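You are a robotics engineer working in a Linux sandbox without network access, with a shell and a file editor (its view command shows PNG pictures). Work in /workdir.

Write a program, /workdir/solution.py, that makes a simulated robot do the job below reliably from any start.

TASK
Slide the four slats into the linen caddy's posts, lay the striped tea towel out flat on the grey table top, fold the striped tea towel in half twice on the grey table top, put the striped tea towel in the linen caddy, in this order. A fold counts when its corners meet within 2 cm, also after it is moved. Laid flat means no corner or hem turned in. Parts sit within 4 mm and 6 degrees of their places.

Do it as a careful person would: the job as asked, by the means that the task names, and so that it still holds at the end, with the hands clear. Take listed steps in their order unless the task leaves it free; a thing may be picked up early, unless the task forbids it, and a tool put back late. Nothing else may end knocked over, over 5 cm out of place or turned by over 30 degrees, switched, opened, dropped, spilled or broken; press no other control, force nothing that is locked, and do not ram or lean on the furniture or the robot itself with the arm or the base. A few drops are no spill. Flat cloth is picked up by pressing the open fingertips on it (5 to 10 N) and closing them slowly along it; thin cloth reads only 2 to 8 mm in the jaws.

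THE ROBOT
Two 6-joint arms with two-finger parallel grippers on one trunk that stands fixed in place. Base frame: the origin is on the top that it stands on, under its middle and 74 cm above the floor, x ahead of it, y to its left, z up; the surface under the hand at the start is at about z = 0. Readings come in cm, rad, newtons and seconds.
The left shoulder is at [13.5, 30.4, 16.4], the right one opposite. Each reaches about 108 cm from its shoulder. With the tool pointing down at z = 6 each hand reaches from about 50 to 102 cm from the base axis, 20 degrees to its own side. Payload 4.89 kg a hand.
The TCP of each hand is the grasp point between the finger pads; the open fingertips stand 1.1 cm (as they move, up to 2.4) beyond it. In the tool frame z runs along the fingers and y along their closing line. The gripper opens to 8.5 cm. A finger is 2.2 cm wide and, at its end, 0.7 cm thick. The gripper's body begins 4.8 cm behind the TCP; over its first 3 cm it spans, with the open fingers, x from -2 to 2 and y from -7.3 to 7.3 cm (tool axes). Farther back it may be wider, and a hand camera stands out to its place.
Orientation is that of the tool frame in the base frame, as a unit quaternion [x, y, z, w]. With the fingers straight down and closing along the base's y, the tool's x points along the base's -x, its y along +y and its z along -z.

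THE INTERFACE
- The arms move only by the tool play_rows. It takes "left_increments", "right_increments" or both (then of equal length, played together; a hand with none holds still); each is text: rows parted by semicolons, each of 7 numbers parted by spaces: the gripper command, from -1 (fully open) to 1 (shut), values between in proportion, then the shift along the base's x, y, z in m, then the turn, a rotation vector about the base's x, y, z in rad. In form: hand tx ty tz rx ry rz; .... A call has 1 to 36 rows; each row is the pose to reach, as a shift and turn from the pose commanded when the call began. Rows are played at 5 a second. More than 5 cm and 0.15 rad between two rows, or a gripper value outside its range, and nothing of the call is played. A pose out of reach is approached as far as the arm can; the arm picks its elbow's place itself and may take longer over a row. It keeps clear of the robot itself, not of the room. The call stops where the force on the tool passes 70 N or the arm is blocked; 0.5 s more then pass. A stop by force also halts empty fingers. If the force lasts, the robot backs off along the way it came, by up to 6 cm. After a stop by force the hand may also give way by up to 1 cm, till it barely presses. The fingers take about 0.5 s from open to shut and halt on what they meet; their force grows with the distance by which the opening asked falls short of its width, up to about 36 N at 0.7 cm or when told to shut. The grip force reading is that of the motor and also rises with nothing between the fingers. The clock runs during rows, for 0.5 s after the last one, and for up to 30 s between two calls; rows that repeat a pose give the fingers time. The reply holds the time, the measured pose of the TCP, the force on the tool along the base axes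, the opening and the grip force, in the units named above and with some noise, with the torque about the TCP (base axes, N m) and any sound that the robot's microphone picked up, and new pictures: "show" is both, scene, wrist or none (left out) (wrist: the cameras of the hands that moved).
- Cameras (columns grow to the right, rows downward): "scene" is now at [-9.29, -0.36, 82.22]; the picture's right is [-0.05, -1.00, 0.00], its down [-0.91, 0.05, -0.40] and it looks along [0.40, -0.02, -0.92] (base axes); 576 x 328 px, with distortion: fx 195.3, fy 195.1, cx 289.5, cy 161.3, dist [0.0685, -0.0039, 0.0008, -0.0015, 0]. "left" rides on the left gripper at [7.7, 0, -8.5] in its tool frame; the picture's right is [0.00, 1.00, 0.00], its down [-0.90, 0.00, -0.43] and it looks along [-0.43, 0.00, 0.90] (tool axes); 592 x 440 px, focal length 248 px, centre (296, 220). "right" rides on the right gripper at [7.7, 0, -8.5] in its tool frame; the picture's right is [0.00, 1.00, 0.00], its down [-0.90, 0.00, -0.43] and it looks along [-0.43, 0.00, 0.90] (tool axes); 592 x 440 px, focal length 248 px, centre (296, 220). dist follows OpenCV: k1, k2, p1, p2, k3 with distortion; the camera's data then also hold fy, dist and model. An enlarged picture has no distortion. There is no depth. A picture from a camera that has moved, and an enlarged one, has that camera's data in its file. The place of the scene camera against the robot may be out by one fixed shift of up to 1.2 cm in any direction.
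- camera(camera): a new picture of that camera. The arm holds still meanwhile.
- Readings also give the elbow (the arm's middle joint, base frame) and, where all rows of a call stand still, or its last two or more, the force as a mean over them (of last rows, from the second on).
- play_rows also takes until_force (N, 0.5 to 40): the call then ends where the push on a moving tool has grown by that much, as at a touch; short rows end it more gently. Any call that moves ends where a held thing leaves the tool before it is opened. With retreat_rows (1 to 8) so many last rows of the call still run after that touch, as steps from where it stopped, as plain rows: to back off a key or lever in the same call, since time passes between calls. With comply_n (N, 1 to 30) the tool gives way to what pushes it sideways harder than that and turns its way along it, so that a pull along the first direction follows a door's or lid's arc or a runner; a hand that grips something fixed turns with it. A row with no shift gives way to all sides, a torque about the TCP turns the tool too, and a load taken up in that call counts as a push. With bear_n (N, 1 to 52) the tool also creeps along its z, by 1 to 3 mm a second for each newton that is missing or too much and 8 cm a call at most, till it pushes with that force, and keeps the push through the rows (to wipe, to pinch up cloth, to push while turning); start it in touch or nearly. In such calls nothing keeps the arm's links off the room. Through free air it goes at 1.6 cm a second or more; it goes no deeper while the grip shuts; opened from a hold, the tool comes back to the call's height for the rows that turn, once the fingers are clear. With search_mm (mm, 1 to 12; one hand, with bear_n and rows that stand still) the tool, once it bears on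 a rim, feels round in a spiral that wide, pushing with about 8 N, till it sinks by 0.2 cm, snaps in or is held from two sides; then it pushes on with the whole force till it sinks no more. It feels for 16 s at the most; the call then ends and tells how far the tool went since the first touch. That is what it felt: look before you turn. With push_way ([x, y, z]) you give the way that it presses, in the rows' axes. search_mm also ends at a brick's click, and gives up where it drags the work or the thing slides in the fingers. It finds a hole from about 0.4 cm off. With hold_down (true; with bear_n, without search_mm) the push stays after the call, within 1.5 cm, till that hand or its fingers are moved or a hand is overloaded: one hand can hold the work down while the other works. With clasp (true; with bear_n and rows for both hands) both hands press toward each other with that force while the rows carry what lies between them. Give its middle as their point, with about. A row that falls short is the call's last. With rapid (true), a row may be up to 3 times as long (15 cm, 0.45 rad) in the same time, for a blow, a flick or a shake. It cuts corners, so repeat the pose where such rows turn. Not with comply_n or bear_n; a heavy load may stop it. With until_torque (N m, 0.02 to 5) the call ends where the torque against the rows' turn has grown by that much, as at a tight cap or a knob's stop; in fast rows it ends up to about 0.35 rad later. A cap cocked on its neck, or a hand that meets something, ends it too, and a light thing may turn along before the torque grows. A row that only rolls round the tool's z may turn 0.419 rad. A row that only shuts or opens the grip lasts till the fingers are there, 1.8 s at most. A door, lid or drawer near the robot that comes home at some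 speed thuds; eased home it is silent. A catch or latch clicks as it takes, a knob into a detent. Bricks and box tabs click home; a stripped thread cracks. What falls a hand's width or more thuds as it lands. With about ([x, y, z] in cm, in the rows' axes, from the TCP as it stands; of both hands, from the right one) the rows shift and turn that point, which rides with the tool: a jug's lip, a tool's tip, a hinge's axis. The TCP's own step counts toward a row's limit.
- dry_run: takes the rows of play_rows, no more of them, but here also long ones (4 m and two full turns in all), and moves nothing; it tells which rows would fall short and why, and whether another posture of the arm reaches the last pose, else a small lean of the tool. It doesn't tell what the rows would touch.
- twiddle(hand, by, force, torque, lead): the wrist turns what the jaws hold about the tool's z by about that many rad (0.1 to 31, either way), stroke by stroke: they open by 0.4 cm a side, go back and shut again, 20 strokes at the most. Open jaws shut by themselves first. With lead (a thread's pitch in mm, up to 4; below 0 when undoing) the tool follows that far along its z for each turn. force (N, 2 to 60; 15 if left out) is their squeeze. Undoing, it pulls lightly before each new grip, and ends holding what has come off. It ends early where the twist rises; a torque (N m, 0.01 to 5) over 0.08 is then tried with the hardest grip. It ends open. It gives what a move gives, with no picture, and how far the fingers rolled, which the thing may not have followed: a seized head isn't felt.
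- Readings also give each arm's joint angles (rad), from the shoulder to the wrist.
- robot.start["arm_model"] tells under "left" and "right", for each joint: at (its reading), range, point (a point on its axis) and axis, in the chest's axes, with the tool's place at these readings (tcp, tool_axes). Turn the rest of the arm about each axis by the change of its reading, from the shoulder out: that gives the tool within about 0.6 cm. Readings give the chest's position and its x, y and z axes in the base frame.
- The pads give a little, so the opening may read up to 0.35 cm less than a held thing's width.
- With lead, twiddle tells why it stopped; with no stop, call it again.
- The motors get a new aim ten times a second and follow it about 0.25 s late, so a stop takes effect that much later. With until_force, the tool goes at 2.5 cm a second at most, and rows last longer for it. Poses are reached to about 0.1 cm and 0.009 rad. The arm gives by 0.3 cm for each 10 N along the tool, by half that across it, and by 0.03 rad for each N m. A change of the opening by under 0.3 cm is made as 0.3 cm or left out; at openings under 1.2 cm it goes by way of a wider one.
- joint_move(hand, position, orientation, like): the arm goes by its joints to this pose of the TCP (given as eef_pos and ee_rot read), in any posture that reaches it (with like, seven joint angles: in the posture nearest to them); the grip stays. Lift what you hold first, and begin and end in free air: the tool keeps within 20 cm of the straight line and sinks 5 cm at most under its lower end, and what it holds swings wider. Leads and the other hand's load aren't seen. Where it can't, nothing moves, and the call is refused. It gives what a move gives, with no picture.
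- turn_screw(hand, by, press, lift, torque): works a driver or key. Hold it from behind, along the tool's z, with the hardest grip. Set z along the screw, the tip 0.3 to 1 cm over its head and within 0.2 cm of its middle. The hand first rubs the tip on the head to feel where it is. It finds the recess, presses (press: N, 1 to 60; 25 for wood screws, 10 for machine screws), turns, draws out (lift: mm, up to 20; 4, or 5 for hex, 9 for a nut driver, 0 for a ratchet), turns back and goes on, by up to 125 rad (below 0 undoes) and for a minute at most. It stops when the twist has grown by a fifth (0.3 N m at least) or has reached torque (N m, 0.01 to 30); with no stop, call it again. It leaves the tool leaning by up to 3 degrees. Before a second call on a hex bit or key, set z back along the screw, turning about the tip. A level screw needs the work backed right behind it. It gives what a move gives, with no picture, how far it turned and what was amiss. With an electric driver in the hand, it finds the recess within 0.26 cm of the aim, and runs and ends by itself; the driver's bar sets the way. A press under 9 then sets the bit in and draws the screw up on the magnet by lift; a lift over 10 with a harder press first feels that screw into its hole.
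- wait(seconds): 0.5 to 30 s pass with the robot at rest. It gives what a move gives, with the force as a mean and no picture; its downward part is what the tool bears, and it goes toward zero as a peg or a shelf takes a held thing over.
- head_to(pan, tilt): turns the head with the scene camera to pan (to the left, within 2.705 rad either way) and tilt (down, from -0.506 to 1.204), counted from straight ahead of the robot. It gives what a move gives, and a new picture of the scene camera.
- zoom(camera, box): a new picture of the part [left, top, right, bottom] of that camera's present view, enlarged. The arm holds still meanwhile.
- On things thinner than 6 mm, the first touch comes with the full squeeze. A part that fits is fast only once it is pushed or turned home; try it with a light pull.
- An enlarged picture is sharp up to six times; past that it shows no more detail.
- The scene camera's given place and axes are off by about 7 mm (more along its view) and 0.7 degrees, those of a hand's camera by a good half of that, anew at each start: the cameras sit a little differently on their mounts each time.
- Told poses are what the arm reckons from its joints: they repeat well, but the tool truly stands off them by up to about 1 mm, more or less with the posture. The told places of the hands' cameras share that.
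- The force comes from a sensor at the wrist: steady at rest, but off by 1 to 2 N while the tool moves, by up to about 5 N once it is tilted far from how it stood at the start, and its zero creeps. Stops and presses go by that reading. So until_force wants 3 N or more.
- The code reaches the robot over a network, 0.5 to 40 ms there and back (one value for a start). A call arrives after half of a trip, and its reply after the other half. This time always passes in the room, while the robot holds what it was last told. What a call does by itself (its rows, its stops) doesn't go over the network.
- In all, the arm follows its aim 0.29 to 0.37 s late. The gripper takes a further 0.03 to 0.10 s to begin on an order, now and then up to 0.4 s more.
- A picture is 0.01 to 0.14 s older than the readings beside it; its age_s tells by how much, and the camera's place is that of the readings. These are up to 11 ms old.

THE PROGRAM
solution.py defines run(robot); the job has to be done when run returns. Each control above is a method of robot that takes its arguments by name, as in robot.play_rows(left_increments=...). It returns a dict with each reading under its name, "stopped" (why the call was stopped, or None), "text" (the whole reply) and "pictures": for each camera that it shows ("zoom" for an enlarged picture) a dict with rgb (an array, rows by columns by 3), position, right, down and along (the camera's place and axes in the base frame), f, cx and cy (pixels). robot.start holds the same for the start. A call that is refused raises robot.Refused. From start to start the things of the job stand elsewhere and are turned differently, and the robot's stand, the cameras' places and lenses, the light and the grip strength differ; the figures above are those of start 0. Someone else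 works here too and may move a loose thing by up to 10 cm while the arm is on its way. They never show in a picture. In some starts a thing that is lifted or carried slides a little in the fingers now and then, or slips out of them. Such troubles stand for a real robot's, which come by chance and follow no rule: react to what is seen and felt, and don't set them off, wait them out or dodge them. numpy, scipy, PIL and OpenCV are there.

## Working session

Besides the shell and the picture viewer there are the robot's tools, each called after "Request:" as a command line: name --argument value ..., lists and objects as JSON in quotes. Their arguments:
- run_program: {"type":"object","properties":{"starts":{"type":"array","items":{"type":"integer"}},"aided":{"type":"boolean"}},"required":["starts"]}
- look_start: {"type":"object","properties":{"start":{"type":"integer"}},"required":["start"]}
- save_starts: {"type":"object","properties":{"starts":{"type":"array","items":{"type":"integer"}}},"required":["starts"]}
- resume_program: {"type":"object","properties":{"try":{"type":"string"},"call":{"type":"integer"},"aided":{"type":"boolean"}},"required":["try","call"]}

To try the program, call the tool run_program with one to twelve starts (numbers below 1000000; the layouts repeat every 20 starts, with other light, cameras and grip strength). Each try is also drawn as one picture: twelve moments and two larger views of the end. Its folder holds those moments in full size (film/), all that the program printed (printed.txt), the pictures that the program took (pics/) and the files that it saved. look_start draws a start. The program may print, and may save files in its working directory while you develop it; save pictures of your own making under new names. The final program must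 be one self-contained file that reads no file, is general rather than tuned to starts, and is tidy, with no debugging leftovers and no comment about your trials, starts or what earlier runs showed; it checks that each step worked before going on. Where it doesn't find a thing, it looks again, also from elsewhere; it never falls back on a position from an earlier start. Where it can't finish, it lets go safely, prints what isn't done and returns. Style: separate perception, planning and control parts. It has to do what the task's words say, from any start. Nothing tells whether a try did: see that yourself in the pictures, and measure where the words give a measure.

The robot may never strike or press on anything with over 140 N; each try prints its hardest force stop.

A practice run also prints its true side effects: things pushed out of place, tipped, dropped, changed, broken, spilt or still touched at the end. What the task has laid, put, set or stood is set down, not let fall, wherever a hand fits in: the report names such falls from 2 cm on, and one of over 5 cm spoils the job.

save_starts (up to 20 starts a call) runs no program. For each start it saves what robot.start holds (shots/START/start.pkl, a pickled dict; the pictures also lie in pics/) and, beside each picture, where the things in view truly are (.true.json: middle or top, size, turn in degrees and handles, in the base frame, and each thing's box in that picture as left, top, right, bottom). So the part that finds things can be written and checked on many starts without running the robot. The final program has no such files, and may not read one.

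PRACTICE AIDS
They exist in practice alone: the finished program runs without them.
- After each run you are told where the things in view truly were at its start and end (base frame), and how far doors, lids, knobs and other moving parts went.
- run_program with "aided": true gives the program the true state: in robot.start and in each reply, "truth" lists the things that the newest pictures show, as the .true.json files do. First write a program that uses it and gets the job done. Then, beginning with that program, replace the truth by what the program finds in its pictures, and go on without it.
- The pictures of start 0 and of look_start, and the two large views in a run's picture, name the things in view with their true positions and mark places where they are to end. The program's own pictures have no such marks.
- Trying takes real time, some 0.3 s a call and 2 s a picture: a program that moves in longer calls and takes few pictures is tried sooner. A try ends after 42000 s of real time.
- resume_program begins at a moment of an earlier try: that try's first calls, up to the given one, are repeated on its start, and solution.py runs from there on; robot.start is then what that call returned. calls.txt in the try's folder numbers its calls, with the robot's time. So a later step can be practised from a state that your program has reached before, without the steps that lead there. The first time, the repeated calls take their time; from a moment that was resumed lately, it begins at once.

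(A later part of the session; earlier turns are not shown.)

```bash
cd /workdir && cat src/40_cloth.py && cat src/50_poses.py && cat src/60_control.py
```

```text
# ======================================================================================
# Perception: the table and the towel
# ======================================================================================

TOWEL_MAP = Grid((16.0, -84.0), (82.0, 45.0), 0.15)
OUTLINE_STEP = 0.25
CLOTH_TOP = 0.25
NEAR_LEFT, FAR_LEFT, FAR_RIGHT, NEAR_RIGHT = range(4)
FAR, NEAR = 1, 3
QUARTERS = np.array([[-1, 1], [1, 1], [1, -1], [-1, -1]])


@dataclass(frozen=True)
class Room:
    """The free part of the table: its far edge, its right edge and the caddy on its left."""
    far: float
    right: float
    caddy: Body

    @property
    def left(self):
        return float(self.caddy.corners()[:, 1].min())


def find_room(view, caddy):
    """The table's grey ends ahead of the camera and to its right; the floor beyond is warmer, or washed out."""
    rgb, seen = view.from_above(TOWEL_MAP, 0.0)
    tone = tones_against_table(rgb, seen)
    grey = seen & (tone[..., WARMTH] < 0.11) & (tone[..., LIGHTNESS] > -1.0) & (rgb[..., 0] < 243)
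    row, column = TOWEL_MAP.cells(view.camera.place).astype(int)
    band = int(18.0 / TOWEL_MAP.cell)
    rows = np.flatnonzero(ndimage.median_filter(grey[:, column - band:column + band].mean(axis=1), 15) > 0.5)
    columns = np.flatnonzero(ndimage.median_filter(grey[max(row - band, 0):row + band].mean(axis=0), 15) > 0.5)
    return Room(*TOWEL_MAP.places([rows[-1] + 0.5, columns[0] - 0.5]), caddy) if len(rows) and len(columns) else None


def disc(radius):
    size = 2 * int(round(radius / TOWEL_MAP.cell)) + 1
    return cv2.getStructuringElement(cv2.MORPH_ELLIPSE, (size, size))


def grown(mask, radius):
    change = cv2.dilate if radius > 0 else cv2.erode
    return change(mask.astype(np.uint8), disc(abs(radius))).astype(bool)


def parts_touching(mask, seeds):
    labels = ndimage.label(mask)[0]
    return mask & np.isin(labels, labels[seeds])


def hidden_by(points, view, z):
    """The cells at this height that lie behind the hull of these points."""
    eye = view.camera.place
    shadow = eye + (points - eye) * (eye[2] - z) / (eye[2] - points[:, 2:])
    cells = cv2.convexHull(np.round(TOWEL_MAP.cells(shadow)[:, ::-1]).astype(np.int32))
    return cv2.fillConvexPoly(np.zeros(TOWEL_MAP.shape, np.uint8), cells, 1).astype(bool)


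def towel_cells(rgb, clear):
    """The cells of the towel and of its stripes. Shadows and sheen are soft, the towel's edge is sharp."""
    tone = tones_against_table(rgb, clear)
    stripes = clear & (tone[..., WARMTH] > 0.45) & (tone[..., LIGHTNESS] > -0.9)
    if stripes.sum() * TOWEL_MAP.cell ** 2 < 1.0:
        return None
    red = np.log(cv2.GaussianBlur(rgb[..., 0], (0, 0), 0.8) + 12.0)
    white = np.percentile(red[grown(stripes, 1.0) & clear], 80)
    grey = np.median(np.r_[red[clear & (red < white - 0.25)], white - 0.25])
    slope = np.hypot(*np.gradient(red)) / TOWEL_MAP.cell
    sheen = (tone[..., WARMTH] < 0.02) & (red < white - 0.035)
    plain = grown(clear & (slope < 0.2) & (sheen | (red < (grey + white) / 2)), -0.45) & ~grown(stripes, 2.0)
    warm = clear & (tone[..., WARMTH] > 0.13) & grown(stripes, 3.2) & ~grown(stripes, 0.45) | stripes
    markers = np.zeros(TOWEL_MAP.shape, np.int32)
    markers[parts_touching(plain, grown(~clear, 1.0))] = 1
    markers[warm | (clear & ~sheen & (red > white - 0.15 * (white - grey)))] = 2
    levels = np.where(clear, np.clip(120 * (red - white) + 230, 30, 255), 0).astype(np.uint8)
    basin = clear & (cv2.watershed(np.dstack([levels] * 3), markers) != 1)
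    nearest = ndimage.distance_transform_edt(grown(basin | ~clear, 0.45), return_distances=False, return_indices=True)
    beside = red[tuple(nearest)]
    cells = grown(grown(basin & (red > beside + np.clip((white - beside) / 2, 0.03, 0.15)) | warm, 0.3), -0.3)
    return ndimage.binary_fill_holes(cells), stripes


@dataclass(frozen=True)
class Corner:
    """A point of the outline, with the ways from it along the hem and along the short edge.

    The score tells how well the stripes and the angle there suit a true corner of the towel, the
    freedom how much bare table lies beside its two edges.
    """
    place: np.ndarray
    hem: np.ndarray
    edge: np.ndarray
    score: float
    freedom: float

    @property
    def is_true(self):
        return self.score > 0.7

    @property
    def inward(self):
        return unit(self.hem + self.edge)

    @property
    def handedness(self):
        """1 if the towel lies to the left of the hem, else -1."""
        return float(np.sign(left_of(self.hem) @ self.edge))


class Towel:
    """The towel as it lies: its cells on the map, its outline and the corners of that."""

    def __init__(self, cells, stripes):
        self.cells, self.stripes = cells, stripes
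        self.area = cells.sum() * TOWEL_MAP.cell ** 2
        contour = max(cv2.findContours(cells.astype(np.uint8), cv2.RETR_EXTERNAL, cv2.CHAIN_APPROX_NONE)[0], key=len)
        points = ndimage.gaussian_filter1d(TOWEL_MAP.places(contour[:, 0, ::-1]), 1.0, axis=0, mode="wrap")
        run = np.r_[0.0, np.cumsum(np.linalg.norm(np.diff(points, axis=0), axis=1))]
        self.outline = np.column_stack([np.interp(np.arange(0, run[-1], OUTLINE_STEP), run, part) for part in points.T])
        angle = wrap(np.radians(cv2.minAreaRect(self.outline.astype(np.float32))[2]), np.pi / 2)
        self.axes = np.array([direction(angle), left_of(direction(angle))])
        self.corners = [self.corner_at(index) for index in self.bends()]

    @staticmethod
    def among(cells, stripes):
        """The patch of these cells that has most of the stripes, if it is large enough."""
        labels, count = ndimage.label(cells)
        patch = cells & (labels == np.argmax(ndimage.sum_labels(cells & grown(stripes, 4.0), labels, range(count + 1))))
        return Towel(patch, stripes) if patch.sum() * TOWEL_MAP.cell ** 2 > 20.0 else None

    @staticmethod
    def on_table(view, room):
        """The towel on the free part of the table, if it is there."""
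        rgb, seen = view.from_above(TOWEL_MAP, CLOTH_TOP)
        x, y, _ = np.moveaxis(TOWEL_MAP.points(0.0), -1, 0)
        free = (x < room.far) & (y > room.right) & ~hidden_by(room.caddy.corners(), view, CLOTH_TOP)
        found = towel_cells(rgb, ndimage.binary_erosion(seen & free & (y < room.caddy.pose.place[1]), disc(0.45)))
        return found and Towel.among(*found)

    @staticmethod
    def in_caddy(view, caddy):
        """What shows of the towel against the caddy's wooden floor, if anything does."""
        rgb, seen = view.from_above(TOWEL_MAP, CADDY_FLOOR + CLOTH_TOP)
        warmth = tones_against_table(rgb, seen)[..., WARMTH]
        inside = caddy.pose.outward(block((0.0, 0.0), POST_PLACE - 0.7, 0.0) + CADDY_FLOOR * UP)
        white = grown(hidden_by(inside, view, CADDY_FLOOR + CLOTH_TOP) & (warmth < 0.3), -0.3)
        cells = ndimage.binary_fill_holes(grown(grown(white, 3.0), -2.7))
        return Towel.among(cells, cells & (warmth > 0.45))

    def bends(self):
        """Where the outline turns sharply outward."""
        span = int(2.0 / OUTLINE_STEP)
        before = unit(self.outline - np.roll(self.outline, span, axis=0))
        after = unit(np.roll(self.outline, -span, axis=0) - self.outline)
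        turn = np.arctan2(before[:, 0] * after[:, 1] - before[:, 1] * after[:, 0], (before * after).sum(axis=1))
        turn *= np.sign(turn.sum())
        return np.flatnonzero((turn > 0.55) & (turn == ndimage.maximum_filter1d(turn, 2 * span + 1, mode="wrap")))

    def corner_at(self, index):
        place = self.outline[index]
        steps = np.arange(int(0.5 / OUTLINE_STEP), int(3.5 / OUTLINE_STEP))
        arms = [self.outline.take(index + side * steps, axis=0, mode="wrap") for side in (-1, 1)]
        ways = [unit(arm[len(arm) // 2:].mean(axis=0) - arm[:len(arm) // 2].mean(axis=0)) for arm in arms]
        crookedness = sum(np.std(arm @ left_of(way)) for arm, way in zip(arms, ways))
        shape = np.clip(1.1 - (ways[0] @ ways[1]) ** 2 - crookedness, 0.0, 1.1)
        beside = [place + run * way - other for way, other in (ways, ways[::-1]) for run in np.arange(0.0, 8.0, 0.25)]
        freedom = 1.0 - TOWEL_MAP.sample(self.cells, beside).mean()
        return max((Corner(place, hem, edge, shape * self.stripe_match(place, hem, edge), freedom)
                    for hem, edge in (ways, ways[::-1])), key=lambda corner: corner.score)

    def stripe_match(self, place, hem, edge):
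        """The share of lines across the hem on which a white band is followed by the wide stripe."""
        depths = np.arange(0.4, 4.6, 0.15)
        lines = place + np.arange(0.7, 4.0, 0.5)[:, None, None] * hem + depths[:, None] * edge
        orange = TOWEL_MAP.sample(self.stripes, lines) > 0.5
        first = depths[orange.argmax(axis=1)]
        return float(np.mean((1.3 < first) & (first < 3.2) & (orange.sum(axis=1) >= 5)))

    def hem_shows(self, start, end):
        """Whether a stripe lies open beside most of this line."""
        across = np.arange(-4.5, 4.5, 0.3)[:, None] * left_of(unit(end - start))
        lines = np.linspace(start, end, 24)[3:-3, None] + across
        return (TOWEL_MAP.sample(self.stripes, lines) > 0.5).any(axis=1).mean() > 0.8

    def oblong(self):
        """The outline's outermost points: near left, far left, far right and near right."""
        return np.array([self.outline[np.argmax(self.outline @ way)] + 0.15 * way for way in unit(QUARTERS @ self.axes)])

    def squared(self, index):
        """The oblong's corner as it would lie if its tip weren't turned up."""
        across, along = QUARTERS[index][:, None] * self.axes
        near = self.outline[np.linalg.norm(self.outline - self.oblong()[index], axis=1) < 3.0]
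        return Corner((near @ across).max() * across + (near @ along).max() * along, -along, -across, 1.0, 1.0)

    def hem(self, side):
        """The corners of the far or the near hem, one for each hand."""
        return dict(zip(HANDS, map(self.squared, (FAR_LEFT, FAR_RIGHT) if side == FAR else (NEAR_LEFT, NEAR_RIGHT))))

    def size(self):
        """The lengths of the oblong's left, far, right and near side."""
        corners = self.oblong()
        return np.linalg.norm(np.roll(corners, -1, axis=0) - corners, axis=1)

    def unevenness(self):
        """How far the outline strays from the oblong's sides."""
        corners = self.oblong().astype(np.float32)
        return max(abs(cv2.pointPolygonTest(corners, tuple(point), True)) for point in self.outline)

    def misfit(self, short, long):
        """How far the oblong's sides are from these lengths."""
        return float(np.abs(self.size() - [short, long] * 2).max())

    def turned_in(self):
        """The oblong's corners at which no true corner shows."""
        return [index for index, place in enumerate(self.oblong())
                if not any(corner.is_true and distance(corner.place, place) < 1.0 for corner in self.corners)]

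    def lies_open(self):
        return self.area > 0.85 * TOWEL_LONG * TOWEL_SHORT and self.misfit(TOWEL_SHORT, TOWEL_LONG) < 8.0

    def lies_flat(self):
        return (not self.turned_in() and self.misfit(TOWEL_SHORT, TOWEL_LONG) < 1.3
                and self.area > 0.96 * TOWEL_LONG * TOWEL_SHORT and self.unevenness() < 1.9)

    def lies_folded(self, times):
        return self.misfit(TOWEL_SHORT / 2, TOWEL_LONG / times) < 2.2 and self.unevenness() < 2.5


# ======================================================================================
# Planning: poses and paths of the hands
# ======================================================================================

def hand_pose(place, yaw, pitch=0.0):
    """Fingers down, the camera looking toward yaw; a positive pitch makes it look more steeply."""
    return Pose(np.array(place, float), spin(yaw) * Rotation.from_rotvec([0.0, pitch, 0.0]) * FINGERS_DOWN)


def viewpoint(target, yaw, pitch, stand_off):
    """The pose from which a hand's camera sees the target beside the fingers."""
    turn = hand_pose(target, yaw, pitch).turn
    return Pose(target - turn.apply(stand_off * CLEAR_SIGHT + CAMERA_PLACE), turn)


def tip_reach(width):
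    """How far the fingertips stand beyond the TCP at this opening."""
    return FINGERTIP - 0.0243 * max(width - 1.07, 0.0) ** 2


def finger_skin(width):
    """Points on the fingers, in the tool frame; they get thicker toward the gripper's body."""
    heights = np.linspace(0.0, 7.0, 15)
    thickness = np.interp(heights, [2.0, 3.7, 5.0], [0.8, 1.5, 3.1])
    return np.array([[x * FINGER_HALF_WIDTH, side * (width / 2 + part * thick), tip_reach(width) - height]
                     for height, thick in zip(heights, thickness)
                     for x, side, part in itertools.product((-1, 0, 1), (-1, 1), np.linspace(0, 1, 6))])


def arm_heading(hand, place):
    offset = np.asarray(place)[:2] - ARM_BASE[hand]
    return heading(offset) + SIDE[hand] * np.arcsin(min(WRIST_OFFSET / np.linalg.norm(offset), 1.0))


def wrist_angle(hand, place, yaw):
    return wrap(yaw - arm_heading(hand, place))


def easier_yaw(hand, place, yaw):
    """Of the two yaws with the same closing line, the one that twists the wrist less."""
    return yaw if abs(wrist_angle(hand, place, yaw)) <= np.pi / 2 else wrap(yaw + np.pi)


def reach_to_spare(hand, place):
    """How much farther out a hand could go at this height, with its fingers down."""
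    stretched = np.sqrt(max(ARM_LENGTH ** 2 - (place[2] + 7.0) ** 2, 0.0)) + 10.0
    return np.hypot(stretched, WRIST_OFFSET) - distance(place[:2], ARM_BASE[hand])


def within_reach(hand, place):
    return distance(place[:2], ARM_BASE[hand]) > LEAST_REACH and reach_to_spare(hand, place) > 1.5


def yaw_and_lean(hand, pose):
    """A hand's turn as a yaw inside the wrist's range and a lean."""
    turn = pose.turn * FINGERS_DOWN.inv()
    yaw = 2 * np.arctan2(*turn.as_quat()[2:])
    yaw = arm_heading(hand, pose.place) + wrist_angle(hand, pose.place, yaw)
    return np.r_[yaw, (spin(-yaw) * turn).as_rotvec()]


def eased(rows):
    """Fractions of a way that speed up and slow down, and never step farther than 1 / rows."""
    ramp = np.array([0.2, 0.5, 0.8] if rows > 3 else [0.5] if rows > 1 else [])
    steps = np.r_[ramp, np.ones(max(int(np.ceil(rows - 2 * ramp.sum())), 1)), ramp[::-1]]
    return np.cumsum(steps) / steps.sum()


def straight_paths(starts, goals, step):
    """Paths on which the hands arrive together, going at most so many cm in a row."""
    turns = {hand: (yaw_and_lean(hand, starts[hand]), yaw_and_lean(hand, goals[hand])) for hand in goals}
    rows = max(max(distance(starts[hand].place, goals[hand].place), 32 * distance(*turns[hand])) for hand in goals)
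    paths = {hand: [] for hand in goals}
    for part, (hand, (first, last)) in itertools.product(eased(rows / step), turns.items()):
        yaw, *lean = first + part * (last - first)
        place = starts[hand].place + part * (goals[hand].place - starts[hand].place)
        paths[hand].append(Pose(place, spin(yaw) * Rotation.from_rotvec(lean) * FINGERS_DOWN))
    return paths


def paths_through(starts, stages, step):
    paths = {hand: [] for hand in stages[0]}
    for before, stage in zip([starts, *stages], stages):
        for hand, path in straight_paths(before, stage, step).items():
            paths[hand] += path
    return paths


def raised(pose, height):
    return pose.shifted(max(height - pose.place[2], 0.0) * UP)


# ======================================================================================
# Control
# ======================================================================================

MOST_ROWS = 36
CLEAR_HEIGHT = 13.0


class Setback(Exception):
    """A step has not worked; the message says what is amiss."""


def keep_trying(step, recover, tries, failure):
    """Repeat a step until it returns something, and recover from each setback on the way."""
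    for _ in range(tries):
        try:
            outcome = step()
            if outcome:
                return outcome
        except Setback as setback:
            print(f"Setback: {setback}")
            for _ in range(2):
                with suppress(Setback):
                    recover()
                    break
    raise Setback(failure)


class Arms:
    """Moves the two hands and keeps track of what they were last told."""

    def __init__(self, robot):
        self.robot = robot
        self.reading = robot.start
        self.aims = {hand: self.pose(hand) for hand in HANDS}
        self.widths = {hand: min(self.opening(hand), FULL_OPENING) for hand in HANDS}

    def pose(self, hand):
        return Pose(np.array(self.reading[f"{hand}_eef_pos"]), Rotation.from_quat(self.reading[f"{hand}_ee_rot"]))

    def force(self, hand):
        return np.array(self.reading[f"{hand}_wrist_force"])

    def torque(self, hand):
        return np.array(self.reading[f"{hand}_wrist_torque"])

    def opening(self, hand):
        return float(self.reading[f"{hand}_opening"])

    def row(self, hand, pose, width):
        aim = self.aims[hand]
        numbers = [1 - 2 * width / FULL_OPENING, *(pose.place - aim.place) / 100,
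                   *(pose.turn * aim.turn.inv()).as_rotvec()]
        return " ".join(f"{number:.5f}" for number in numbers)

    def follow(self, paths, widths=None, **options):
        """Play paths of equal length, with an opening for each row; returns why they stopped, if so."""
        count = len(next(iter(paths.values())))
        widths = {hand: [self.widths[hand]] * count for hand in paths} | (widths or {})
        for first in range(0, count, MOST_ROWS):
            rows = range(first, min(first + MOST_ROWS, count))
            texts = {f"{hand}_increments": "; ".join(self.row(hand, path[k], widths[hand][k]) for k in rows)
                     for hand, path in paths.items()}
            try:
                self.reading = self.robot.play_rows(**texts, **options)
            except self.robot.Refused as refusal:
                raise Setback(f"a move was refused: {refusal}") from refusal
            stopped = self.reading["stopped"] or ("out of reach" in self.reading["text"] and "a pose is out of reach")
            for hand, path in paths.items():
                self.aims[hand] = self.pose(hand) if stopped else path[rows[-1]]
                self.widths[hand] = widths[hand][rows[-1]]
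            if stopped:
                return stopped
        return None

    def complete(self, paths, width):
        widths = None if width is None else {hand: [width] * len(path) for hand, path in paths.items()}
        stopped = self.follow(paths, widths)
        if stopped:
            raise Setback(stopped)

    def move(self, *stages, step=4.5, width=None):
        """Go straight to each set of poses in turn."""
        self.complete(paths_through(self.aims, stages, step), width)

    def lead(self, *stances, step=2.5, width=None):
        """Take up each of these stances in turn."""
        self.complete(stance_paths([stances[0].of(self.aims), *stances], step), width)

    def travel(self, goals, height=CLEAR_HEIGHT, **options):
        """Go to these poses by a way that keeps above this height."""
        over = {hand: raised(goal, height) for hand, goal in goals.items()}
        stages = [over, goals] if any(goal.place[2] < height - 0.5 for goal in goals.values()) else [goals]
        if any(self.aims[hand].place[2] < height - 0.5 for hand in goals):
            stages.insert(0, {hand: raised(self.aims[hand], height) for hand in goals})
        self.move(*stages, **options)

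    def trim(self, hand, goal):
        """Take out what is left between a hand and its goal."""
        for _ in range(3):
            pose = self.pose(hand)
            if distance(pose.place[:2], goal.place[:2]) < 0.03 and (pose.turn * goal.turn.inv()).magnitude() < 0.003:
                break
            self.aims[hand] = pose
            self.move({hand: goal})

    def shift(self, hands, shift, step=4.5):
        self.move({hand: self.aims[hand].shifted(shift) for hand in hands}, step=step)

    def grip(self, hands, width):
        self.follow({hand: [self.aims[hand]] for hand in hands}, {hand: [width] for hand in hands})

    def rest(self, seconds=0.5):
        self.reading = self.robot.wait(seconds=seconds)

    def push(self, hand, shift, force, step=0.3):
        """Go slowly until the push has grown by this force; tells whether it did."""
        start = self.aims[hand]
        parts = np.linspace(0, 1, int(np.ceil(np.linalg.norm(shift) / step)) + 1)[1:]
        stopped = self.follow({hand: [start.shifted(part * np.asarray(shift)) for part in parts]}, until_force=force)
        if stopped:
            self.aims[hand] = start.shifted(unit(shift) * ((self.pose(hand).place - start.place) @ unit(shift)))
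        return bool(stopped)


class Cameras:
    """Takes enlarged pictures, corrected for how each hand camera truly sits on its mount."""

    def __init__(self, robot, arms):
        self.robot = robot
        self.arms = arms
        self.whole = {name: View.of(picture) for name, picture in robot.start["pictures"].items()}
        self.corrections = {name: np.zeros(6) for name in self.whole}

    def look(self, name, points):
        """A picture of the part of the camera's view that holds these points."""
        whole = self.whole[name]
        if name in HANDS:
            mount = Pose(CAMERA_PLACE, Rotation.from_matrix(CAMERA_AXES.T))
            whole = replace(whole, camera=self.arms.pose(name) * mount)
        pixels = whole.pixels(points)
        low = np.clip(pixels.min(axis=0) - 8, 0, whole.size - 100)
        high = np.clip(pixels.max(axis=0) + 8, low + 60, whole.size)
        reply = self.robot.zoom(camera=name, box=[int(edge) for edge in (*low, *high)])
        return View.of(reply["pictures"]["zoom"]).remounted(self.corrections[name])
```

```bash
cd /workdir && cat dev/harness.py dev/common.py dev/lg.sh; cat dev/t42.py; python3 dev/t42.py 071 laid fold2 s_gripped stowed
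```

```text
# ---------------- development harness ----------------
import pickle, time, sys, traceback, os
np.set_printoptions(precision=2, suppress=True, linewidth=200)
_LOG = open('log.txt', 'w', buffering=1)
def log(*a): print(*a, file=_LOG)
class Spy:
    def __init__(s, robot):
        s._r = robot; s.start = robot.start; s.Refused = robot.Refused; s.n = 0; s.last = robot.start; s.truth = robot.start.get('truth')
    def __getattr__(s, name):
        f = getattr(s._r, name)
        def call(**kw):
            who = '/'.join(fr.name for fr in traceback.extract_stack()[:-1] if fr.filename == traceback.extract_stack()[-1].filename and fr.name not in ('run', 'follow', 'traced', '<listcomp>', '<dictcomp>', '<genexpr>', '<lambda>'))[-48:]
            try: r = f(**kw)
            except Exception as e:
                log('REFUSED', who, name, repr(e)[:300]); raise
            s.n += 1
            if 'clock' in r:
                s.last = r
                hs = [h for h in HANDS if h + '_increments' in kw] or (HANDS if name != 'dry_run' else [])
                log('#%d t=%.1f %s' % (s.n, r['clock'], who), *['| %s %s y%.1f F%s T%s op%s' % (h[0], r[h + '_eef_pos'], np.degrees(wrap(Pose(0, Rotation.from_quat(r[h + '_ee_rot'])).yaw + np.pi)), r[h + '_wrist_force'], r[h + '_wrist_torque'], r[h + '_opening']) for h in hs], ('STOP ' + r['stopped'][:90]) if r['stopped'] else '')
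                extra = [l for l in r['text'].split('\n') if not l.startswith(('clock', 'left_', 'right_', 'chest', 'head', 'stopped', 'left joints', 'right joints'))]
                if extra: log('  NOTE', *extra)
            for cam, pic in (r.get('pictures') or {}).items():
                s.truth = r.get('truth')
                pickle.dump(dict(pic=pic, cam=kw.get('camera'), who=who, truth=s.truth, last={k: v for k, v in s.last.items() if k not in ('pictures', 'text', 'truth')}), open('snap_%03d.pkl' % s.n, 'wb'))
                log('#%d PIC %s %s' % (s.n, kw.get('camera'), who), *[(t['own_corners'], t['lies_open'], t['top_z']) for t in s.truth or [] if 'own_corners' in t and SHOW_TOWEL])
            return r
        return call
SHOW_TOWEL = False
def brief(x):
    if isinstance(x, Pose): return 'P(%s y%.2f)' % (x.place.round(2), np.degrees(x.yaw))
    if isinstance(x, Body): return 'B' + brief(x.pose) + str(np.degrees(x.pose.turn.as_euler('ZYX'))[1:].round(1))
    if isinstance(x, Fit): return 'Fit(%s a=%.2f n=%d)' % (brief(x.body), x.agreement, sum(m.expected for m in x.matches))
    if isinstance(x, dict): return '{' + ', '.join('%s: %s' % (k, brief(v)) for k, v in x.items()) + '}'
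    if isinstance(x, (list, tuple)): return '[' + ', '.join(brief(v) for v in x[:8]) + ']'
    if isinstance(x, np.ndarray): return str(x.round(2).tolist()) if x.size <= 16 else 'arr%s' % (x.shape,)
    if isinstance(x, (float, np.floating)): return '%.3f' % x
    if x is None or isinstance(x, (str, int, bool, np.bool_)): return str(x)
    if hasattr(x, '__dataclass_fields__') and not isinstance(x, (View, EdgeMatches, Grid)): return type(x).__name__ + '(' + ', '.join(brief(getattr(x, k)) for k in x.__dataclass_fields__) + ')'
    return type(x).__name__
def trace(owner, *names):
    for name in names:
        f = globals().get(name) if owner is None else getattr(owner, name, None)
        if f is None: continue
        def make(f, name):
            def traced(*a, **k):
                t = time.process_time()
                try: r = f(*a, **k)
                except Setback as e:
                    log('  !', name, 'SETBACK', e); raise
                log('  >', name, brief(r)[:600], '(%.1fs)' % (time.process_time() - t)); return r
            return traced
        if owner is None: globals()[name] = make(f, name)
        else: setattr(owner, name, make(f, name))
def prepared(robot):
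    spy = Spy(robot)
    if set(spy.start.get('pictures') or {}) != {'scene', 'left', 'right'} or 'left_eef_pos' not in spy.start:
        st = dict(spy.wait(seconds=0.5)); st['pictures'] = {c: spy.camera(camera=c)['pictures'][c] for c in ('left', 'right', 'scene')}; st['truth'] = spy.truth; spy.start = st
    return spy
def seed():
    import re
    return int(re.findall(r'start(\d+)', os.getcwd())[-1])
SHOW_TOWEL = True
N = int(os.path.basename(os.getcwd())[:3])
trace(None, 'find_room', 'hem_ends', 'first_holds', 'second_hold', 'overhang_in'); trace(ClothHands, 'tighten', 'pinch')
def describe(t, tag):
    log('TOWEL', tag, 'area %.2f' % (t.area / TOWEL_LONG / TOWEL_SHORT), 'size', t.size(), 'uneven %.1f' % t.unevenness(), 'oblong', t.oblong().round(1).tolist(), [(c.place.round(1).tolist(), round(float(c.score), 2)) for c in t.corners if c.score > 0.3]); return t
_look = TowelFolder.glance
def overview(self, *a):
    t = _look(self, *a); return t and describe(t, '')
def look(self, *a): return overview(self, *a)
TowelFolder.glance = look
def true_corners(robot):
    return np.array([t['own_corners'] for t in robot.truth if 'own_corners' in t][0])
def true_overhang(view, room, x):
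    c = true_corners(SPY[0]); c = c[(c[:, 1] < room.right + 2) & (c[:, 2] < 4)]
    if not len(c): return 2.8
    o = np.sign(room.right - c[:, 1]) * np.hypot(room.right - c[:, 1], 1.1 * np.minimum(c[:, 2] - 0.1, 0))
    log('TEST overhang', o); return o.mean()
def peek(tag=''):
    s = SPY[0]; p = np.array(s.last['right_eef_pos']); log('TEST', tag, Hold.of({RIGHT: Pose(p, Rotation.from_quat(s.last['right_ee_rot']))}).poses()[RIGHT].outward(FINGERTIP * UP), s.last['right_opening'])
    SPY[1].look('scene', np.r_[block(p - [3, 0, 0], (15, 18), 0), [p + [0, 0, 5]]])
SPY = []
def run(robot):
    try: go(robot)
    except Setback as e: print('FAILED', e)
def begin(robot):
    robot = prepared(robot); SPY.append(robot); arms = Arms(robot); cams = Cameras(robot, arms); watch = CaddyWatch(arms, cams)
    SPY.append(cams)
    return arms, cams, watch, TowelFolder(arms, cams, watch)
def stage(name): log('STAGE', name, SPY[0].n)
def resumed(robot, src):
    import re
    arms, cams, watch, f = begin(robot)
    for l in open('/workdir/runs/%s_start%d/log.txt' % (src, seed())):
        w = l.split()
        if l.startswith('CORR'): cams.corrections[w[1]] = np.array(w[2:], float)
        if l.startswith('CADDY'): watch.caddy = caddy_body(Pose(np.array(w[1:4], float), spin(float(w[4])))); watch.filled = {0, 1, 2, 3}
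        m = re.search(r'find_room Room\(([-\d.]+), ([-\d.]+)', l)
        if m: f.room = Room(float(m.group(1)), float(m.group(2)), watch.caddy)
    for h in HANDS: log('CORR', h, *cams.corrections[h])
    log('CADDY', *watch.caddy.pose.place, watch.caddy.pose.yaw); log('find_room', brief(f.room))
    return arms, cams, watch, f
def peek(tag=''):
    s = SPY[0]; p = np.array(s.last['right_eef_pos']); tip = Pose(p, Rotation.from_quat(s.last['right_ee_rot'])).outward(FINGERTIP * UP); log('TEST', tag, tip, s.last['right_opening'])
    if tag in ('hanging', 'wall', 'in'): SPY[1].look('scene', np.r_[block(p, (15, 18), 0), [p + [0, 0, 5]]])
    else: SPY[1].look(RIGHT, SPY[1].arms.pose(RIGHT).outward(block((-1, 0), (8, 7), 0.1) + [0, 0, 3]))
#!/bin/bash
# lg.sh run from to
awk -v a=$2 -v b=$3 '/^#/{n=substr($1,2)+0} n>=a&&n<=b' /workdir/runs/$1/log.txt | grep -v "peek" | sed 's/ T\[[^]]*\]//g; s/stopped in row//; s/the force on the tool changed.*//' | cut -c1-${4:-210}
import sys; sys.path.insert(0,'/workdir/dev')
from rep import *
for run in sorted(glob.glob('/workdir/runs/'+sys.argv[1]+'*')):
    for S in rounds(run):
        if 'flat' not in S: continue
        i=S['i']; a=S['flat'][0][i]
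        print(run[-3:],list(S['tune'].values())[3:],'#%d'%S['flat'][2],'looks',S['looks'],'z',a[:,2],'farx',a[1:3,0],end=' ')
        if 'fold1' in S: d=S['fold1'][0][i]; print('pz',S['pinched'][0][i][[0,3],2],'L',(d[0]-d[1])[:2],'R',(d[3]-d[2])[:2],'z',d[:,2],end='')
        print()
        for k in sys.argv[2:]:
            if k in S: d=S[k][0][i][[1,0,3,2]]; print('   %-9s #%d'%(k,S[k][2]),'%.1f'%sp(d),f(d-(S[k][1] if S[k][1].ndim==1 else d[0]*[1,1,0])))
140 [3.0, 0.4] #388 looks 12 z [2.1 0.1 0.1 1.3] farx [62.3 64.2] pz [3.9 3.4] L [-1.1 -0.1] R [-0.2  0.3] z [0.6 0.1 0.1 0.3]
   laid      #417 3.4 (4.5 2.4 -1.4) (3.4 2.4 -1.1) (4.1 1.1 0.6) (3.9 0.9 1.6)
   fold2     #428 2.4 (0.0 0.0 0.1) (-1.2 0.1 0.3) (-0.3 -0.6 0.4) (0.9 -0.7 1.2)
   s_gripped #442 2.8 (-1.9 -2.0 -0.0) (-0.6 -2.9 0.9) (-1.7 -2.2 1.1) (-2.8 -1.9 2.2)
   stowed    #459 2.5 (0.0 0.0 0.9) (0.2 -1.3 1.3) (0.3 0.1 1.5) (0.2 1.0 2.4)
141 [3.6, 0.4] #412 looks 13 z [1.  0.1 0.2 0.8] farx [64.3 62.8] pz [4.  2.3] L [ 2.1 -1.8] R [-0.7  0.2] z [0.5 0.1 0.1 0.5]
143 [3.6, 0.7] #258 looks 5 z [1.1 0.1 0.1 0.1] farx [62.9 64.4] 
143 [3.0, 0.4] #317 looks 3 z [0.6 0.1 0.1 1.1] farx [64.7 64.3] pz [3.2 3.7] L [-0.3  0.4] R [-0.2  0.5] z [0.9 0.1 0.1 0.5]
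   laid      #344 3.1 (4.5 1.4 -1.4) (4.1 1.8 -0.6) (3.9 1.5 0.4) (4.2 1.4 1.7)
   fold2     #355 1.5 (0.0 0.0 0.1) (-0.4 0.5 0.5) (-0.5 0.4 0.7) (-0.2 0.8 1.3)
   s_gripped #369 1.8 (-2.8 -1.7 -0.5) (-2.8 -2.0 0.5) (-2.7 -1.9 0.7) (-3.1 -2.3 1.2)
   stowed    #386 1.3 (0.0 0.0 0.9) (-0.2 -0.6 1.4) (0.1 -0.7 1.5) (-0.1 -0.6 2.1)
144 [3.0, 0.4] #269 looks 6 z [1.1 0.1 0.1 1.2] farx [68.1 69.8] pz [2.8 3.3] L [ 0.7 -2.2] R [ 0.  -0.4] z [1.4 0.1 0.1 0.2]
   laid      #296 3.4 (4.7 2.9 -1.3) (5.7 0.8 -0.3) (3.5 3.4 -0.3) (4.4 1.9 1.8)
   fold2     #307 3.5 (0.0 0.0 0.1) (0.9 -2.1 1.0) (-0.9 0.9 0.5) (-0.4 0.1 0.7)
   s_gripped #322 3.4 (-3.8 -1.7 -0.4) (-4.6 0.3 0.6) (-2.8 -2.6 0.5) (-3.2 -2.0 0.6)
   stowed    #339 3.8 (0.0 0.0 0.9) (2.0 1.2 1.9) (-0.4 -1.7 1.6) (0.6 -0.8 1.7)
145 [3.6, 0.4] #423 looks 14 z [1.1 0.1 0.1 1.2] farx [64.6 62.5] pz [3.3 2.2] L [0.  0.1] R [-1.5  1.4] z [0.7 0.1 0.1 1.2]
   laid      #450 3.7 (4.2 2.3 -1.3) (4.2 2.3 -0.7) (2.4 0.6 -0.7) (3.6 0.8 2.0)
   fold2     #461 3.0 (0.0 0.0 0.1) (-0.1 0.0 0.5) (-2.0 -2.2 0.4) (-0.3 -0.6 1.6)
   s_gripped #475 2.7 (-2.0 -1.7 -0.9) (-2.6 -2.5 0.6) (-1.5 -0.7 0.3) (-3.1 -2.0 1.6)
   stowed    #492 3.8 (0.0 0.0 0.9) (0.2 -0.9 1.3) (2.9 -2.4 1.2) (1.3 -1.1 2.3)
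146 [3.0, 0.7] #266 looks 7 z [1.  0.2 0.1 1.4] farx [64.4 64.4] pz [3.5 3.3] L [-0.8 -0.1] R [-0.3  0.2] z [0.3 0.2 0.1 0.3]
   laid      #295 1.3 (4.6 2.1 -1.2) (3.9 1.9 -1.0) (4.1 1.7 -0.2) (4.4 2.1 0.1)
   fold2     #306 0.9 (0.0 0.0 0.2) (-0.8 -0.2 0.4) (-0.7 -0.3 0.6) (-0.2 -0.1 0.8)
   s_gripped #320 0.8 (-2.8 -2.6 0.5) (-2.3 -2.4 0.7) (-2.4 -2.3 0.7) (-3.0 -2.3 1.0)
   stowed    #337 1.4 (0.0 0.0 1.0) (0.4 -0.8 1.1) (1.0 -0.9 1.5) (0.9 -0.1 1.7)
147 [3.6, 0.7] #321 looks 5 z [1.3 0.1 0.1 1. ] farx [59.6 57.5] 
147 [3.0, 0.4] #362 looks 2 z [1.3 0.1 0.1 1.3] farx [58.1 59.5] pz [1.9 3.3] L [-1.8 -1.3] R [-0.3  0.3] z [1.6 0.1 0.1 0.3]
   laid      #391 2.5 (4.3 2.2 -1.4) (2.6 1.0 -0.2) (3.9 1.6 0.7) (4.4 1.9 1.1)
   fold2     #402 1.9 (0.0 0.0 0.1) (-0.7 -0.4 0.5) (0.6 -0.5 0.7) (1.2 -0.3 0.9)
   s_gripped #416 2.0 (-1.6 -2.5 0.5) (-1.0 -2.2 0.5) (-2.3 -2.2 0.6) (-3.0 -2.2 0.9)
   stowed    #433 2.0 (0.0 0.0 0.9) (0.8 -0.6 1.6) (1.0 0.7 1.5) (1.0 1.4 1.5)
148 [3.0, 0.4] #388 looks 13 z [0.1 0.1 0.6 1.3] farx [66.6 64.3] 
148 [3.6, 0.7] #428 looks 2 z [1.7 0.1 0.1 0.6] farx [64.6 62.4] pz [4.2 3.1] L [ 2.6 -1.6] R [2.3 0.5] z [0.1 0.1 0.1 0.2]
149 [3.6, 0.4] #403 looks 14 z [1.4 0.1 0.1 0.1] farx [57.7 58.2] pz [4.1 1.9] L [ 0.8 -0.3] R [2.  0.8] z [0.3 0.1 0.1 0.7]
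   laid      #430 3.6 (3.7 2.0 -1.4) (4.5 1.7 -1.2) (3.9 1.9 -0.1) (2.0 2.3 1.3)
   fold2     #441 2.6 (0.0 0.0 0.1) (0.9 -0.3 0.4) (0.1 0.0 0.6) (-1.5 0.4 1.0)
   s_gripped #455 2.4 (-2.2 -2.3 0.4) (-3.0 -2.1 0.8) (-2.4 -2.3 0.9) (-0.7 -2.8 0.8)
   stowed    #472 2.8 (0.0 0.0 0.9) (0.1 0.7 1.2) (0.7 -0.5 1.5) (1.2 -1.7 2.0)
152 [3.0, 0.4] #273 looks 7 z [1.7 0.1 0.1 1.8] farx [69.4 66.6] pz [3.5 3.6] L [-1.2  0. ] R [-0.9  0.8] z [0.6 0.1 0.1 1.2]
   laid      #300 4.1 (4.8 2.0 -1.3) (3.5 1.8 -0.9) (3.2 1.6 -0.4) (3.7 0.5 2.3)
   fold2     #311 1.9 (0.0 0.0 0.1) (-1.4 -0.2 0.3) (-1.3 -0.3 0.4) (-1.0 0.4 1.7)
   s_gripped #325 2.3 (-3.6 -1.7 -0.4) (-2.5 -1.5 0.3) (-2.6 -1.3 0.4) (-2.9 -1.8 1.8)
   stowed    #342 1.8 (0.0 0.0 0.9) (0.5 -1.6 1.2) (0.9 -1.3 1.2) (0.1 -0.8 2.5)
```

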